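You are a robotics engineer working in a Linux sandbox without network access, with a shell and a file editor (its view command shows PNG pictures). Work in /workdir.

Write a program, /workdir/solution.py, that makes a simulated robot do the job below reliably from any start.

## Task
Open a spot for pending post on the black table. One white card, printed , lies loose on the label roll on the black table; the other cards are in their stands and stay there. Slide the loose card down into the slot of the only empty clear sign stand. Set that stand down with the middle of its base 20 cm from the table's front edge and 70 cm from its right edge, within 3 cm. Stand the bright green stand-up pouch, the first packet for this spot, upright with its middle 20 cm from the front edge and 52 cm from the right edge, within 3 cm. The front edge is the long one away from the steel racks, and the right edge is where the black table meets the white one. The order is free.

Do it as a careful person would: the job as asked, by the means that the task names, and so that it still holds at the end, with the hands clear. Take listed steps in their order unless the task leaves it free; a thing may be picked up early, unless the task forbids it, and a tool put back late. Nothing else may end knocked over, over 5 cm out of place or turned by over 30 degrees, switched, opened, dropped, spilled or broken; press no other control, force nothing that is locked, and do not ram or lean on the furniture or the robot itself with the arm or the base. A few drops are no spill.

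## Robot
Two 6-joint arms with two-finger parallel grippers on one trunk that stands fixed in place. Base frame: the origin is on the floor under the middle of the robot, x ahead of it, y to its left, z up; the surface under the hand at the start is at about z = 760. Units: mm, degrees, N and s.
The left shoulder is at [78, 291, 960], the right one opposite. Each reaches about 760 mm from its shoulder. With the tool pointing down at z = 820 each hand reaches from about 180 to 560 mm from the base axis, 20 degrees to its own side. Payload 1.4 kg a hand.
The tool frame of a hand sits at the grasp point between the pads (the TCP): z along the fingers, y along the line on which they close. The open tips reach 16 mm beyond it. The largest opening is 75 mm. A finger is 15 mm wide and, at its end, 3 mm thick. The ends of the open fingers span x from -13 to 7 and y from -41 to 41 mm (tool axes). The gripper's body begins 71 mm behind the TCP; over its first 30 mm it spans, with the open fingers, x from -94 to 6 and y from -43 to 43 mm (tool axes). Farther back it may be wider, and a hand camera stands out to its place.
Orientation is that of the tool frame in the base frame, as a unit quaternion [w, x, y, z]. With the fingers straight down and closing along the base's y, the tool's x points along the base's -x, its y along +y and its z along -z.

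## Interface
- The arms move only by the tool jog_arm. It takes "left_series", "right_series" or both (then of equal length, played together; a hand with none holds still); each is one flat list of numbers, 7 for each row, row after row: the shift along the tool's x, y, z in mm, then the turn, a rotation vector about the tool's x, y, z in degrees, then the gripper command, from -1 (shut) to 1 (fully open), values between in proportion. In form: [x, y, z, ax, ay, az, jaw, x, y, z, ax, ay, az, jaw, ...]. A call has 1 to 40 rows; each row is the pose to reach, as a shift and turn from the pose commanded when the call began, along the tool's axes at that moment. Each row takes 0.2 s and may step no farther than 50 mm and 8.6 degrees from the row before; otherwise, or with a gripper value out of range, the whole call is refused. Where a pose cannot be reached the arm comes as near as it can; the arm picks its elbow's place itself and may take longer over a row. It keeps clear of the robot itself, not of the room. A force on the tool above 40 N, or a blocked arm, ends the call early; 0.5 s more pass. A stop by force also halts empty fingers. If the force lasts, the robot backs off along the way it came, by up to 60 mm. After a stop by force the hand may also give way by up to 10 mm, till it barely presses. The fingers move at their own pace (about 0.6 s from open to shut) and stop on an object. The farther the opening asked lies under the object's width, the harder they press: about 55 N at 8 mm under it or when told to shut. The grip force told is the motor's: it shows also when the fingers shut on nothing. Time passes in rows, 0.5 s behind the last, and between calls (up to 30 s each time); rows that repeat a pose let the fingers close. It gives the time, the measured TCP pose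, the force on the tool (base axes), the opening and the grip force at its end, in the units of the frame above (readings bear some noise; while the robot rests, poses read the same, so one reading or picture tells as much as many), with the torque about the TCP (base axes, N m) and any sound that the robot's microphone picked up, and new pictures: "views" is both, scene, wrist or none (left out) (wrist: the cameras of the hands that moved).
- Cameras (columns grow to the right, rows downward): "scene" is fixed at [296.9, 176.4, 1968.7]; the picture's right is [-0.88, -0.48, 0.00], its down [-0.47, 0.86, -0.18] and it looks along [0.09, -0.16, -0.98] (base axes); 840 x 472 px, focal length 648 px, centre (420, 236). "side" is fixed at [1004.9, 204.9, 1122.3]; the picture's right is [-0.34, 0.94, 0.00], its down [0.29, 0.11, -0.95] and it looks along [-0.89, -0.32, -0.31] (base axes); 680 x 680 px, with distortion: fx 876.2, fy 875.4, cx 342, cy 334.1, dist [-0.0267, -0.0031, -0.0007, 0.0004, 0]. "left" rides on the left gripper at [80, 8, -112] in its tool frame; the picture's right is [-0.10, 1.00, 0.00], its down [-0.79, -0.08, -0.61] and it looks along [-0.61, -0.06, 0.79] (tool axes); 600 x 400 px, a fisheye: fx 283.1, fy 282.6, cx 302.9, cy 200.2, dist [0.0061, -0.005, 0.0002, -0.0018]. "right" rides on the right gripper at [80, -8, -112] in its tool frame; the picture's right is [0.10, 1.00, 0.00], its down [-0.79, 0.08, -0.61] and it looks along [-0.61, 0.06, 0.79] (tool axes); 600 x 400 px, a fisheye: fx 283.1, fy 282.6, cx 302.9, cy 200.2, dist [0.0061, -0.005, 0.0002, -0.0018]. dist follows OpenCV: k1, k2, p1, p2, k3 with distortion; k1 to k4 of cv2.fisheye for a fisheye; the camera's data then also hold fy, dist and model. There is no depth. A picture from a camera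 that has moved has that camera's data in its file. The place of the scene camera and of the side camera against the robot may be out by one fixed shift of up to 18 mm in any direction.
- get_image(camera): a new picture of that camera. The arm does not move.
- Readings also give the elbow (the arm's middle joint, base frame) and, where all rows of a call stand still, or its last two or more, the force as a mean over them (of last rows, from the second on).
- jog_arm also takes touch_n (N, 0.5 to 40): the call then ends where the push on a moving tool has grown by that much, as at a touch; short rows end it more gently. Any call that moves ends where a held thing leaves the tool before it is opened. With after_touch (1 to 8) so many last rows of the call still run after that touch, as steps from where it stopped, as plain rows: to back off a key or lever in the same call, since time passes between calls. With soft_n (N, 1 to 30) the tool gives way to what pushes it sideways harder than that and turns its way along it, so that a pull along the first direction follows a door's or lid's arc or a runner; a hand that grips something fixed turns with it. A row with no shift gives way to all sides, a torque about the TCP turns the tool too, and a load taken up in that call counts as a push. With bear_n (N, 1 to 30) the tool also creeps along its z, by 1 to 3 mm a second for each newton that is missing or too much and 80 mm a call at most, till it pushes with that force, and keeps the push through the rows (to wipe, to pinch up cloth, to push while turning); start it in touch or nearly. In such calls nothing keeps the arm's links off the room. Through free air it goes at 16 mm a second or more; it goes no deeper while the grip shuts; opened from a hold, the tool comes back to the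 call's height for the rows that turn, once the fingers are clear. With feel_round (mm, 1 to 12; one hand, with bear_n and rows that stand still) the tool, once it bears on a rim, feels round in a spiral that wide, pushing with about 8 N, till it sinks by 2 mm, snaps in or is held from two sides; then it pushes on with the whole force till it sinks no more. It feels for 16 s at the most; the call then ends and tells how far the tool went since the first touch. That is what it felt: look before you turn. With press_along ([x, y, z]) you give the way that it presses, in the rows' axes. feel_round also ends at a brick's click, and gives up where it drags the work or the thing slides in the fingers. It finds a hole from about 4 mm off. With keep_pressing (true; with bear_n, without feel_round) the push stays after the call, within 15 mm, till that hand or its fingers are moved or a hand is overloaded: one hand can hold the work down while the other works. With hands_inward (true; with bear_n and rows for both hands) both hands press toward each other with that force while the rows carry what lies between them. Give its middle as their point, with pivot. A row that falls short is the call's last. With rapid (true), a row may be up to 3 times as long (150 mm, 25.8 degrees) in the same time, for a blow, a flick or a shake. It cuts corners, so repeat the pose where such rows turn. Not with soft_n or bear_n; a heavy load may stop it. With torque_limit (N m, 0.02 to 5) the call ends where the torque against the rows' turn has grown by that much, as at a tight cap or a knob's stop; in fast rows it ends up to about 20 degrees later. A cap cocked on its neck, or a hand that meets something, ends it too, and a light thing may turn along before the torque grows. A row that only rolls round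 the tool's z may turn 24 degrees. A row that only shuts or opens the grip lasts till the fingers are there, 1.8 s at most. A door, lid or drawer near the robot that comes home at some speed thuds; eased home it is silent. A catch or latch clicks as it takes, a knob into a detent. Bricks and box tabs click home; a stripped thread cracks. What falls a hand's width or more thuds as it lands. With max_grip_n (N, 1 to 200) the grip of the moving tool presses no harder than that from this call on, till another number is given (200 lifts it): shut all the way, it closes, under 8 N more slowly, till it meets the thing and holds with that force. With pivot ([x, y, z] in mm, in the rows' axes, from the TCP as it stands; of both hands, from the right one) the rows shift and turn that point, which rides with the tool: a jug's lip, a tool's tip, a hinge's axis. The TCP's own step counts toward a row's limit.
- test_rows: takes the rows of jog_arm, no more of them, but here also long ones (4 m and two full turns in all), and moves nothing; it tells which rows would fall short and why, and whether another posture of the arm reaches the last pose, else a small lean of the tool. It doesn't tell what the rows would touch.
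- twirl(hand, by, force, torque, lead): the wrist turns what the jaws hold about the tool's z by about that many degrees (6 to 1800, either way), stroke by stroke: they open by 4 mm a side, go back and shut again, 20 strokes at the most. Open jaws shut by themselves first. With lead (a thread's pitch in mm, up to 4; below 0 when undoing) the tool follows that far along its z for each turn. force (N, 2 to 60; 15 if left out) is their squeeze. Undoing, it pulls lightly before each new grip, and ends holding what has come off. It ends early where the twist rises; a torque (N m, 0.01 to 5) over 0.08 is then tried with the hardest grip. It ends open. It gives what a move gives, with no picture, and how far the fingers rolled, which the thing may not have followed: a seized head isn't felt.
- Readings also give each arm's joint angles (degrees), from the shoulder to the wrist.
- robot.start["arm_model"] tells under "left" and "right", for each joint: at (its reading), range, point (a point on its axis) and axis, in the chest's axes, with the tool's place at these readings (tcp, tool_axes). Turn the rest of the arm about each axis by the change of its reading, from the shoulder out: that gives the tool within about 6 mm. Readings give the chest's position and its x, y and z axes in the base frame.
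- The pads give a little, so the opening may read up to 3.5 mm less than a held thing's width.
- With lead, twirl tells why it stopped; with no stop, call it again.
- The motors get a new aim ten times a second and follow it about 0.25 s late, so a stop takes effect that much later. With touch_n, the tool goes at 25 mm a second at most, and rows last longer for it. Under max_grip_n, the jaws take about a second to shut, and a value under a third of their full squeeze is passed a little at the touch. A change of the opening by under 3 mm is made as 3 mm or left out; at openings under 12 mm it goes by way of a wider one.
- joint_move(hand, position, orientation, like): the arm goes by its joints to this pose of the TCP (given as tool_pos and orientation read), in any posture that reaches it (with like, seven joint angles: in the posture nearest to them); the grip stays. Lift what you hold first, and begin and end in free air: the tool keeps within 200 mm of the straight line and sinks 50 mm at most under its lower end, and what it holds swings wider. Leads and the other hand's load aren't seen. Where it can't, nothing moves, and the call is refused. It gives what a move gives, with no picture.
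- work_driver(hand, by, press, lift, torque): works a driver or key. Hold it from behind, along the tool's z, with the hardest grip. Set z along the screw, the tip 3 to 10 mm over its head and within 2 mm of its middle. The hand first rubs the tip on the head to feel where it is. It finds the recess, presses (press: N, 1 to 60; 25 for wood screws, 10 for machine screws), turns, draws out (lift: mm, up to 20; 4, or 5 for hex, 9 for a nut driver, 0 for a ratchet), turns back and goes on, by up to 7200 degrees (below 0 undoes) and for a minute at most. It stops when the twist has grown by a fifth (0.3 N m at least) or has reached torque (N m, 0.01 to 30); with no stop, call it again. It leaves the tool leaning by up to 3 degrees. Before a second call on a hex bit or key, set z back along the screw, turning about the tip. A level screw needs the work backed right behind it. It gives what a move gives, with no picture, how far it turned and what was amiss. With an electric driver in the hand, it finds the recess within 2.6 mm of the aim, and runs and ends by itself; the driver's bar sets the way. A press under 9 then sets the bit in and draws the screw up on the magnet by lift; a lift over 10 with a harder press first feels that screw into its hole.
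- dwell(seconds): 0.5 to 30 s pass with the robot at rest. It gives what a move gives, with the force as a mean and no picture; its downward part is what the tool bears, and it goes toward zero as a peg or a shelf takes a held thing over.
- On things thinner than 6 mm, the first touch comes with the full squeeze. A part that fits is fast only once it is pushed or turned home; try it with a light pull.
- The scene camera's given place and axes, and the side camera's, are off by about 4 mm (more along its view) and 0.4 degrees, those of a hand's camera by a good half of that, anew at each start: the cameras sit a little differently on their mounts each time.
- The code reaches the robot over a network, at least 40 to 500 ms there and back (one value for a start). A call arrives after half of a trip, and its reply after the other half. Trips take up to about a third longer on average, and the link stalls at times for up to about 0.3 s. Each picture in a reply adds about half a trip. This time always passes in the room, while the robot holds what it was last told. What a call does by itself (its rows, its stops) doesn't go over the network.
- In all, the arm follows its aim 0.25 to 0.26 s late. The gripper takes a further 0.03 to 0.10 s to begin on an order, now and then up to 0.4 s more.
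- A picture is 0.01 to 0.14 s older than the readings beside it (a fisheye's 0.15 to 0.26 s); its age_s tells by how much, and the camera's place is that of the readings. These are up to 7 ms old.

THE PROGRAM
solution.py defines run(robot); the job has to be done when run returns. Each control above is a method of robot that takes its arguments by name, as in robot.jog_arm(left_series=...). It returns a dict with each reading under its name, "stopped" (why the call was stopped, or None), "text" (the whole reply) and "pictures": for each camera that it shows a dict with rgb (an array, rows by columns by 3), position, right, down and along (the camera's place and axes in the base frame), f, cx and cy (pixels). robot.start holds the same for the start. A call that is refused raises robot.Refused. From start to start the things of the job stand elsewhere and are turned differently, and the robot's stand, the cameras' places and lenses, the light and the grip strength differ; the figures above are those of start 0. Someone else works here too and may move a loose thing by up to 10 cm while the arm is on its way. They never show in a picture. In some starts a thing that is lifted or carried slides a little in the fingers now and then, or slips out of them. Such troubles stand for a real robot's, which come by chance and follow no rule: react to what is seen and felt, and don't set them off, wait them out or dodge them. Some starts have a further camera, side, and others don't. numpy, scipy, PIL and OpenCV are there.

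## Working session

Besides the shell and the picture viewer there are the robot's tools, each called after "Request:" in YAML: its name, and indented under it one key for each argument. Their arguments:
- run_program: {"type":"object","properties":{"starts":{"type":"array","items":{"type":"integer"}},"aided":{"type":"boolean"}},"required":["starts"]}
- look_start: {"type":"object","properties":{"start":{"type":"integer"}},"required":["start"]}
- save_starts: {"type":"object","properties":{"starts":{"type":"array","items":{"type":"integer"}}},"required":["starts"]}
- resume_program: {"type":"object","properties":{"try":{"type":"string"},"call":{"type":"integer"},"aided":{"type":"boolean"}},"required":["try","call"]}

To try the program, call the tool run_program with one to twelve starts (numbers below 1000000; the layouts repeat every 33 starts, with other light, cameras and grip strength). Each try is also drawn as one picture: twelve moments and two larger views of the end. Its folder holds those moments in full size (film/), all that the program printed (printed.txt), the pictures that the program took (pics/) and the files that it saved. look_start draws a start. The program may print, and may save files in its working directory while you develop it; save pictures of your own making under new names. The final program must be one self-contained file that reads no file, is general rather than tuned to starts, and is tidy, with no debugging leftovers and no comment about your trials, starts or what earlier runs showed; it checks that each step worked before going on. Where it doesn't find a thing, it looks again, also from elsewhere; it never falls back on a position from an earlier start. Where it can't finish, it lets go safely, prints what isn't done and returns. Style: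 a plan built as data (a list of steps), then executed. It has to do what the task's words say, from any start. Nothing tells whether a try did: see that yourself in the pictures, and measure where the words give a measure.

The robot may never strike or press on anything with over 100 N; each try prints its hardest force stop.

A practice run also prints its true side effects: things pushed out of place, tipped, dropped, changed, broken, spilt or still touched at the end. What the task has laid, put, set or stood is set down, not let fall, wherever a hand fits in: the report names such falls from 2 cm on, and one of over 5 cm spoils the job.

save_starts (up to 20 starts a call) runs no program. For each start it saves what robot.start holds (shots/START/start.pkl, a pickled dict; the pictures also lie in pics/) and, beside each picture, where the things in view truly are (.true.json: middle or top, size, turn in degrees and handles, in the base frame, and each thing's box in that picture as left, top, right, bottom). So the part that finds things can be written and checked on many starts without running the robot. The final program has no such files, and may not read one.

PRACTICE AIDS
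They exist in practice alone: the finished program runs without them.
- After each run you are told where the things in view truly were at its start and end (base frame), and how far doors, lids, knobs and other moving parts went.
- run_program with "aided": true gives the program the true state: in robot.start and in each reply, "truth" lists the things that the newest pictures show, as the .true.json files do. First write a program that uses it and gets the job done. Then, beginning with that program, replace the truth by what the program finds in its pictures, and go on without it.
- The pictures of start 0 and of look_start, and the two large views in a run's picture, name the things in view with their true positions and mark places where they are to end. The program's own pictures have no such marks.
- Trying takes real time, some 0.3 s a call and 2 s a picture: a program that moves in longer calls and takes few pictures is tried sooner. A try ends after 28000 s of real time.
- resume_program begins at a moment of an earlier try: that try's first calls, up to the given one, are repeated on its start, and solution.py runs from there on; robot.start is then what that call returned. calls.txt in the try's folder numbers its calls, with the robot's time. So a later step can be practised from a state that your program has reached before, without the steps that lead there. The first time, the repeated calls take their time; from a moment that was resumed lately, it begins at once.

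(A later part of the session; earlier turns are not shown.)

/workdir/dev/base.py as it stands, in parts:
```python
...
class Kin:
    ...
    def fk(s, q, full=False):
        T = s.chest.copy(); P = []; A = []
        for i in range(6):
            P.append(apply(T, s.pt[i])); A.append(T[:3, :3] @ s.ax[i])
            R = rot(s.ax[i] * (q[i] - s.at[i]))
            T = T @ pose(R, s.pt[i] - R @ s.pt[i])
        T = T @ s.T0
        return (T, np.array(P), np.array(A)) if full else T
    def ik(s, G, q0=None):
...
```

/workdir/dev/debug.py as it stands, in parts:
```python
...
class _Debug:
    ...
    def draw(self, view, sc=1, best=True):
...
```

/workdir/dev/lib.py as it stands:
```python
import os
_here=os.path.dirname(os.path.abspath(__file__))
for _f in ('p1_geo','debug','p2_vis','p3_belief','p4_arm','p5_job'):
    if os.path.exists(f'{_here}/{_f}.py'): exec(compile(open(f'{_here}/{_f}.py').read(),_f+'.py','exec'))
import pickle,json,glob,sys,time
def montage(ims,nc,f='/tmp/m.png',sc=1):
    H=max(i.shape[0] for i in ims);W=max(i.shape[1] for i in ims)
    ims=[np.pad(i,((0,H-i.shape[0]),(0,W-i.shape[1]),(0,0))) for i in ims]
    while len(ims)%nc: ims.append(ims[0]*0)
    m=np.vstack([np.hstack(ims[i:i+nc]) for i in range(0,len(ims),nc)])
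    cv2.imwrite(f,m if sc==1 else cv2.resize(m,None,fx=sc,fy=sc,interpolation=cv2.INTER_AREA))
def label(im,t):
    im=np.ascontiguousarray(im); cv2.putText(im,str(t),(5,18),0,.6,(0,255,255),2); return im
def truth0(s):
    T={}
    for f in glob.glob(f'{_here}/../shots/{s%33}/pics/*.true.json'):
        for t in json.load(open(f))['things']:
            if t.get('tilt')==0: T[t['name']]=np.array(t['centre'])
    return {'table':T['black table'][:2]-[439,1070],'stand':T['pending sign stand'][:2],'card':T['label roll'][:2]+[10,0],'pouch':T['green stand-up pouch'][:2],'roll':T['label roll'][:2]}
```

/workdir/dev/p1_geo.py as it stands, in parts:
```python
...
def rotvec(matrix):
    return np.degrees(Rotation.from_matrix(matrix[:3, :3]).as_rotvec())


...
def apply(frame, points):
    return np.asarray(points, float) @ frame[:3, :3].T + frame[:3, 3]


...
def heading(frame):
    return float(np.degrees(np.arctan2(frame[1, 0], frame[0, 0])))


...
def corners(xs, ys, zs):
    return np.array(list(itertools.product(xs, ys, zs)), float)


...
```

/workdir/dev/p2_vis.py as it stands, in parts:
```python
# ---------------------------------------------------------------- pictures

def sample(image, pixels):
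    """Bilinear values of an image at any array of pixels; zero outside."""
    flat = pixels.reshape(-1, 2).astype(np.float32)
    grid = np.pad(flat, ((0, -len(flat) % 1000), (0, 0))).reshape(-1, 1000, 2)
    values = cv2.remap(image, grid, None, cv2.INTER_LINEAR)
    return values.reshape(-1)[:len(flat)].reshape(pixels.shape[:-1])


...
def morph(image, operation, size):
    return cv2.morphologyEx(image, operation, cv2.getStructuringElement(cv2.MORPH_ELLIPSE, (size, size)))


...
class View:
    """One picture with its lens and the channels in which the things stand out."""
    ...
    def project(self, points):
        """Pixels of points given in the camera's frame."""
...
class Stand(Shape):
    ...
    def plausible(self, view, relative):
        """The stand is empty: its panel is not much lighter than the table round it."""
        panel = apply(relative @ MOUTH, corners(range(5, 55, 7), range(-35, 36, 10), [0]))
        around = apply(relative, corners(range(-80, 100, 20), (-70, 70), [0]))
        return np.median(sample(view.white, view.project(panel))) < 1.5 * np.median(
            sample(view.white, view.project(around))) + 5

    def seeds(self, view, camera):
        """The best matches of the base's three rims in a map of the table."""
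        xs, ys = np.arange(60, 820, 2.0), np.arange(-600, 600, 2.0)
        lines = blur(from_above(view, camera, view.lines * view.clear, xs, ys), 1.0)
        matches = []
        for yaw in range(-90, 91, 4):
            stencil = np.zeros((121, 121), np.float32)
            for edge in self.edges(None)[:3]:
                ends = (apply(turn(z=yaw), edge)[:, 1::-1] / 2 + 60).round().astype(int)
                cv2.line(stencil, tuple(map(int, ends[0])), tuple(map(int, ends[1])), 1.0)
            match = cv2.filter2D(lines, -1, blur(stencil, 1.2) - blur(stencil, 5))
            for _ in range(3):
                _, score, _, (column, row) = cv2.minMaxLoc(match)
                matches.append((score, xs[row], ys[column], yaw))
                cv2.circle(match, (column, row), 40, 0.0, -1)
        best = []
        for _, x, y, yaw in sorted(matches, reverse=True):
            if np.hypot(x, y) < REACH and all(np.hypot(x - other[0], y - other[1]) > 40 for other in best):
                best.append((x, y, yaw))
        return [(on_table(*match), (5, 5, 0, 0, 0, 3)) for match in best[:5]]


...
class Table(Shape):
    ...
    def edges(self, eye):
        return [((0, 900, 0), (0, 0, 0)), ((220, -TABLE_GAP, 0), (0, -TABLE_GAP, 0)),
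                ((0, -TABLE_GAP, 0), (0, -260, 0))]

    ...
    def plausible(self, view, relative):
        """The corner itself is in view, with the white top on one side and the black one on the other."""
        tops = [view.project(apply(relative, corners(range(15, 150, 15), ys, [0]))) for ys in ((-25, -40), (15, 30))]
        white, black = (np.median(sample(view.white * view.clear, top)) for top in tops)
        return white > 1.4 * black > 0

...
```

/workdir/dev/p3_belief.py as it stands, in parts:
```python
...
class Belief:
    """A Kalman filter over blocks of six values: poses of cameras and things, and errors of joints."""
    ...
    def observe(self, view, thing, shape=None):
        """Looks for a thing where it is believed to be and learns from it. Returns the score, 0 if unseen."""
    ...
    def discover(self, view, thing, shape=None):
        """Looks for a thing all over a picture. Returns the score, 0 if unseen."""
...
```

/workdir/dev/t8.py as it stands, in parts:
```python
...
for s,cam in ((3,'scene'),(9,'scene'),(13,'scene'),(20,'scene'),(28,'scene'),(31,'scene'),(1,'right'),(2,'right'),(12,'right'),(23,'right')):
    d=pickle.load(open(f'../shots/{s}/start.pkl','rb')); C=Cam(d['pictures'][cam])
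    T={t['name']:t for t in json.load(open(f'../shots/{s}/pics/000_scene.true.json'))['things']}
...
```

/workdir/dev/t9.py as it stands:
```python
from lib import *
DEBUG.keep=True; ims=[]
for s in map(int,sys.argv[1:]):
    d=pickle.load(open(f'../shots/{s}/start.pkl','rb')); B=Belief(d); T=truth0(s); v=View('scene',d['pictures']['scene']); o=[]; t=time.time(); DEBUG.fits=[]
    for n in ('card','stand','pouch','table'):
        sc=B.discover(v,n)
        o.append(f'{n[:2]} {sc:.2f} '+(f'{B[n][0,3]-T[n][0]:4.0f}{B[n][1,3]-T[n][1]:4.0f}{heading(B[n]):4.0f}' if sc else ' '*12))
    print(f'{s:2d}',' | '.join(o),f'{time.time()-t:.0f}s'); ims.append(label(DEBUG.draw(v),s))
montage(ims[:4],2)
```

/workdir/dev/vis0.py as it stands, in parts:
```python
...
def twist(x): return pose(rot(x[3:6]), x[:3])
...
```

```bash
cd /workdir/dev; python3 - <<'E'
import re
s=open('p2_vis.py').read()
s=s.replace("""        return [((0, 900, 0), (0, 0, 0)), ((220, -TABLE_GAP, 0), (0, -TABLE_GAP, 0)),
                ((0, -TABLE_GAP, 0), (0, -260, 0))]""","""        return [((0, 0, 0), (0, 900, 0)), ((0, -TABLE_GAP, 0), (220, -TABLE_GAP, 0)),
                ((0, -260, 0), (0, -TABLE_GAP, 0))]""")
s=s.replace('''        """The stand is empty: its panel is not much lighter than the table round it."""
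''','''        """The rims end where the stand does, and its panel is not much lighter than the table: it is empty."""
        beyond = apply(relative, corners([*range(-130, -95, 4), *range(100, 135, 4)], (-51, 51), [0]))
        if sample(morph(view.lines, cv2.MORPH_DILATE, 3), view.project(beyond)).mean() > 0.38:
            return False
''')
open('p2_vis.py','w').write(s)
E
python3 t9.py 0 3 4 9 2 7 $(seq 20 39)
```

```text
 0 ca 0.84    1   9   0 | st 0.64  226-289 -90 | po 1.00    1   9  -1 | ta 0.68   -0  10   0 2s
 3 ca 0.84   -1  -9   0 | st 0.80  235-250   0 | po 0.95   -3 -11   2 | ta 0.78   -4 -18   0 2s
 4 ca 0.83   -9  -1  -0 | st 0.95   -5  -1  -0 | po 0.93   -7  -1   2 | ta 0.00              1s
 9 ca 0.85    4   6  -0 | st 0.69    5   7  -0 | po 1.00    4   7   1 | ta 0.79    2   9  -0 1s
 2 ca 0.84   -6  -1   0 | st 1.00   -5  -0   0 | po 1.00   -7  -2  -0 | ta 0.57 -214 333   0 2s
 7 ca 0.84    3 -11   0 | st 0.00              | po 0.69    1  -8 -11 | ta 0.00              1s
20 ca 0.83   -6  -1  -0 | st 0.00              | po 0.96   -8  -3  -4 | ta 0.00              1s
21 ca 0.83    5  -8  -0 | st 1.00    8  -6  -0 | po 1.00    6  -6  -1 | ta 0.70    7 439  -0 1s
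22 ca 0.84   10   5  -0 | st 0.90   13   6  -0 | po 0.90   12   4   2 | ta 0.95   13   4  -0 2s
23 ca 0.84   -2  -0   0 | st 1.00   -1   2   0 | po 0.82   -4   0   2 | ta 0.00              2s
24 ca 0.83    1  -9   1 | st 0.76  264-286  91 | po 0.63    0 -10   3 | ta 0.00              2s
25 ca 0.84    8 -10   1 | st 0.98   12 -11   0 | po 0.89   13 -13   3 | ta 0.98   17 -16   0 1s
26 ca 0.83   -2   1   0 | st 0.71    0   2   0 | po 0.76   -1  -0   4 | ta 0.80    0  -1  -0 2s
27 ca 0.85    1  -6   1 | st 1.00    1  -4   0 | po 0.93    0  -5   2 | ta 0.00              2s
28 ca 0.83    8   3  -0 | st 1.00    8   5  -0 | po 0.99    9   3  -3 | ta 0.00              2s
29 ca 0.83    0  11  -0 | st 1.00    2  11  -0 | po 1.00    0  10  -1 | ta 0.00              2s
30 ca 0.84   -2  -3  -0 | st 1.00   -0  -2  -0 | po 1.00   -1  -3  -1 | ta 0.00              2s
31 ca 0.84    4  -2   0 | st 0.99    7  -1   0 | po 0.88    6  -2   2 | ta 0.00              1s
32 ca 0.83   -8  -6   0 | st 0.93   -7  -4   0 | po 0.96   -7  -5   2 | ta 0.00              2s
33 ca 0.83    5  -1   0 | st 1.00    6   1   0 | po 0.89    5   1   2 | ta 0.00              2s
34 ca 0.83    2  -7  -0 | st 1.00    6  -4  -0 | po 1.00    4  -4   1 | ta 0.00              2s
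35 ca 0.83  -10   4   0 | st 1.00   -9   5   0 | po 0.94   -9   5   2 | ta 0.00              1s
36 ca 0.84   -5   4  -0 | st 1.00   -3   5  -0 | po 1.00   -4   5  -2 | ta 0.00              1s
37 ca 0.83    8  -3   0 | st 0.90    9  -2   0 | po 0.97    9  -3   2 | ta 0.00              2s
38 ca 0.84   -6 -13   0 | st 0.72   -4 -14   0 | po 0.96   -3 -14   0 | ta 0.71   -1 -12   0 1s
39 ca 0.84   -1  -6  -0 | st 1.00    2  -3  -0 | po 0.95    2  -4  -0 | ta 0.00              1s
```

View /tmp/m.png

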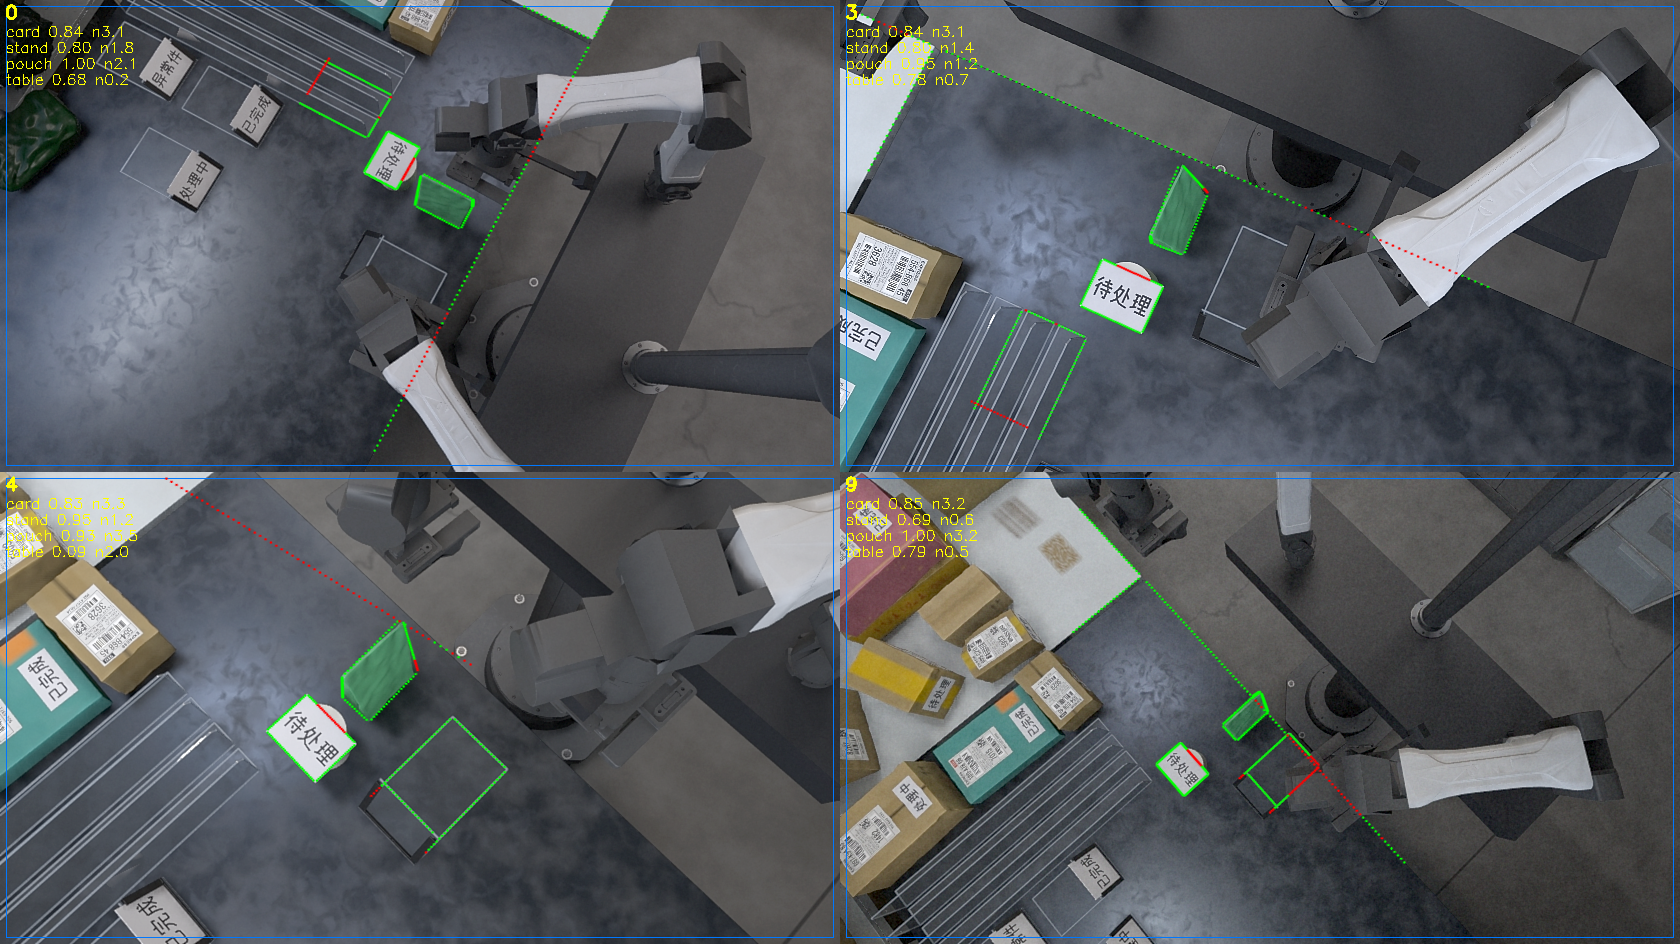

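```bash
cd /workdir/dev; python3 - <<'E'
s=open('p2_vis.py').read()
a=s.index('        """The rims end where'); b=s.index('        panel = apply(relative @ MOUTH')
s=s[:a]+'''        """Its base is bare, unlike a clear rack, and its panel is not much lighter than the table: it is empty."""
        base = apply(relative, corners(range(-75, 0, 5), range(-40, 41, 2), [0]))
        if sample(view.lines, view.project(base)).mean() > 0.12:
            return False
'''+s[b:]
a=s.index('        tops = [view.project'); b=s.index('    def seeds', a)
s=s[:a]+'''        tops = [corners(range(15, 150, 15), ys, [0]) for ys in (range(-200, -20, 15), range(15, 100, 15))]
        white, black = (sample(view.white * view.clear, view.project(apply(relative, top))) for top in tops)
        return np.median(black) > 0 and np.mean(white > 1.4 * np.median(black)) > 0.6

'''+s[b:]
open('p2_vis.py','w').write(s)
E
cat > t9.py <<'E'
from lib import *
DEBUG.keep=True; ims=[]
for s in map(int,sys.argv[1:]):
    d=pickle.load(open(f'../shots/{s}/start.pkl','rb')); B=Belief(d); T=truth0(s); v=View('scene',d['pictures']['scene']); o=[]; t=time.time(); DEBUG.fits=[]
    def rep(n,sc): o.append(f'{n[:2]} {sc:.2f}'+(f'{B[n][0,3]-T[n][0]:4.0f}{B[n][1,3]-T[n][1]:4.0f}{heading(B[n]):3.0f}' if sc else ' '*11))
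    for n in ('card','stand','pouch'): rep(n,B.discover(v,n))
    B.observe(v,'card'); sw=v.last[5][6]*.4
    r=View('right',d['pictures']['right'],75)
    for n in ('card','stand','pouch'):
        if n in B.values: o.append(f'{B.observe(r,n):.2f}')
    rep('table',B.discover(r,'table'))
    if 'table' in B.values: B.observe(v,'table'); o.append(str((B['table'][:2,3]-T['table']-B['card'][:2,3]+T['card']).round(0)))
    print(f'{s:2d}','|'.join(o),f'sw{sw:.2f} {time.time()-t:.0f}s'); ims.append(label(DEBUG.draw(r),s))
montage(ims[:6],3)
E
python3 t9.py 0 1 2 3 12 23 9 11 18 21 24 27 28 29 30 32
```

```text
 0 ca 0.84   1   9  0|st 0.55   1  10 -0|po 1.00   1   9  0|0.80|0.74|0.97|ta 0.97   1   8  0|[0. 2.] sw0.18 2s
 1 ca 0.84  -3   6  0|st 1.00  -3   5  1|po 1.00  -3   5 -0|0.85|0.00|0.92|ta 0.00            sw0.16 2s
 2 ca 0.84  -6  -1  0|st 1.00  -5  -0  0|po 1.00  -7  -2 -0|0.72|0.82|0.88|ta 0.99 -10  -1 -0|[-0. -0.] sw0.03 2s
 3 ca 0.84  -1  -9  0|st 0.62  -0  -9  0|po 0.94  -0  -9  3|0.86|0.00|0.88|ta 0.00            sw-0.00 2s
12 ca 0.84   3  11  0|st 0.99   3  13  0|po 1.00   1  11 -1|0.85|0.67|0.88|ta 0.96  -6   4 -0|[-3. -1.] sw-0.05 2s
23 ca 0.84  -2  -0  0|st 1.00  -1   2  0|po 0.82  -4   0  2|0.00|0.93|0.81|ta 0.00            sw-0.05 2s
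 9 ca 0.85   4   6 -0|st 0.69   5   7 -0|po 1.00   4   7  1|0.60|0.00|0.86|ta 0.87  -7   0 -2|[-2. -1.] sw0.17 1s
11 ca 0.84  -7  -8  0|st 0.89  -2  -8  0|po 0.96  -2  -8  3|0.65|0.80|0.90|ta 0.98  -5   0  0|[ 1. -0.] sw0.16 2s
18 ca 0.83   4  -5  0|st 1.00   5  -4  0|po 1.00   4  -4 -0|0.86|0.82|0.89|ta 0.00            sw0.13 2s
21 ca 0.83   5  -8 -0|st 1.00   8  -6 -0|po 1.00   6  -6 -1|0.85|0.00|0.88|ta 0.99   4   0 -0|[-2. -2.] sw0.09 2s
24 ca 0.83   1  -9  1|st 0.76 264-286 91|po 0.63   0 -10  3|0.84|0.00|0.98|ta 0.00            sw0.20 2s
27 ca 0.85   1  -6  1|st 1.00   1  -4  0|po 0.93   0  -5  2|0.83|0.90|0.88|ta 0.70  -6 -50 -0|[-10. -50.] sw0.14 2s
28 ca 0.83   8   3 -0|st 1.00   8   5 -0|po 0.99   9   3 -3|0.00|0.87|0.75|ta 0.99   5  -1  0|[-1. -1.] sw0.26 2s
29 ca 0.83   0  11 -0|st 1.00   2  11 -0|po 1.00   0  10 -1|0.00|0.90|0.90|ta 0.97 -10   1 -0|[-2.  3.] sw0.19 2s
30 ca 0.84  -2  -3 -0|st 1.00  -0  -2 -0|po 1.00  -1  -3 -1|0.00|1.00|0.87|ta 1.00  -6   0 -0|[-2.  2.] sw0.08 2s
32 ca 0.83  -8  -6  0|st 0.93  -7  -4  0|po 0.96  -7  -5  2|0.62|0.98|0.88|ta 0.84 -10  -0 -1|[-5.  3.] sw0.25 2s
```

View /tmp/m.png

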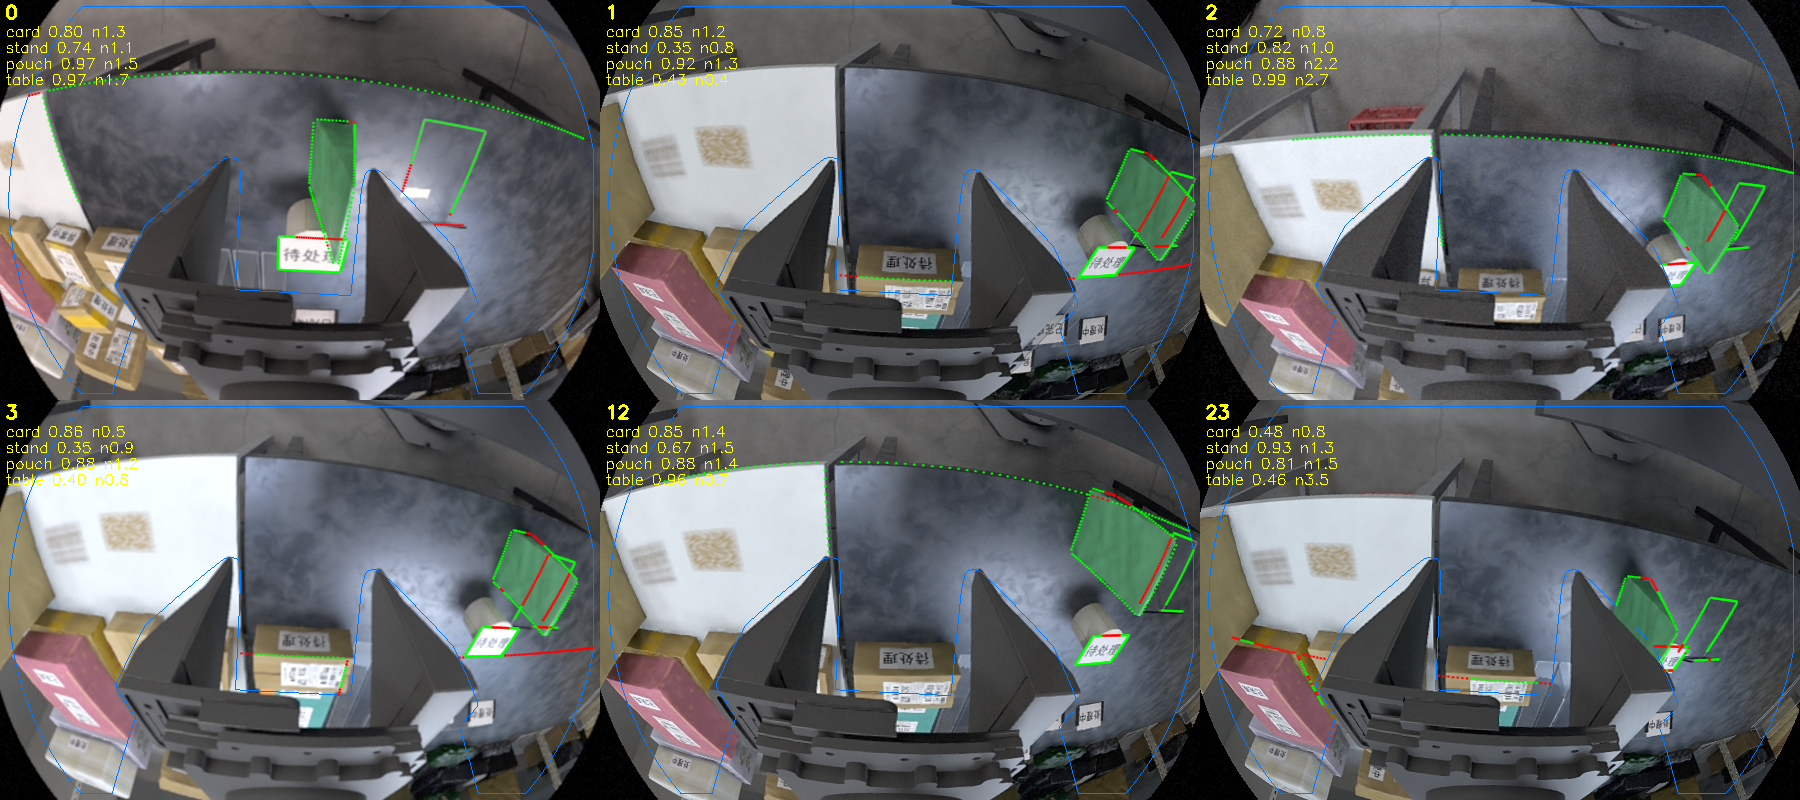

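```bash
cd /workdir/dev; cat > t10.py <<'E'
from vis0 import *
V=pickle.load(open('/tmp/V2.pkl','rb'))
for s in (0,4,7):
    d=pickle.load(open(f'../shots/{s}/start.pkl','rb')); h='left'; K=Kin(d,h)
    W=[v for v in V if v['s']==s and v['c']==h]; sg=np.zeros(6); prev=None
    for v in W:
        v['q']=K.ik(v['tool'],np.array(v['st'][h+'_joint angles'])[K.ix])[0]
        if prev is not None: sg=np.clip(sg+(v['q']-prev)/.15,-1,1)
        v['sg']=sg; prev=v['q']
    W=[v for v in W[1:] if v['ok'].reshape(4,-1).sum(1).min()>=10]
    def f(x):
        o=[]
        for v in W:
            T=K.fk(v['q']+x[:6]-x[12:]*v['sg'])@twist(x[6:12]); o.append(np.r_[T[:3,3]-v['T'][:3,3],3*rotvec(T[:3,:3]@v['T'][:3,:3].T)])
        return np.r_[np.concatenate(o),x[:6]/5,x[6:9]/4,x[9:12]/.3,x[12:]]
    r=least_squares(f,np.zeros(18),loss='soft_l1'); print(s,len(W),'off',r.x[:6],'mount',r.x[6:9],'slack',r.x[12:],'med',np.median(np.abs(r.fun[:6*len(W)].reshape(-1,6)),0)/[1,1,1,3,3,3])
    print(np.array([(v['T'][1,3]-v['tool'][1,3]) for v in W if v['tag'][0]=='f']).round(1))
E
python3 t10.py
```

```text
0 34 off [-0.96 -0.27  0.76 -1.03 -1.64  2.11] mount [ 1.65 -1.22 -0.88] slack [ 0.14 -0.08 -0.02 -0.03  0.05  0.02] med [0.27 0.16 0.36 0.04 0.12 0.06]
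[3.5 3.4 3.3 3.3 3.2 3.4 3.6 4.2 4.9 5.3 4.9 4.9 3.3 3.3 3.1 3.  3.  3.2 4.6 5.  5.3 5.3 4.2]
4 35 off [-0.22  0.59 -0.68  1.11 -0.06 -2.44] mount [ 2.22 -0.77 -0.12] slack [ 0.14  0.03 -0.02 -0.02  0.04 -0.01] med [0.16 0.18 0.2  0.04 0.08 0.04]
[3.  3.  2.9 2.8 3.  2.9 3.9 4.5 6.5 5.1 5.  4.9 2.7 2.9 2.7 2.6 3.  2.7 3.  4.  4.4 5.1 5.4 5.3 4.4]
7 35 off [-0.76  1.14 -1.03  1.89 -0.12 -1.97] mount [ 0.32 -0.61  0.95] slack [ 0.15  0.14 -0.03 -0.01  0.04  0.03] med [0.33 0.26 0.18 0.07 0.06 0.04]
[5.5 5.7 5.6 5.5 5.6 5.7 6.2 6.9 7.9 7.5 7.6 7.5 5.8 5.7 5.6 5.5 5.6 5.5 5.8 6.5 7.1 7.9 7.8 7.9]
```

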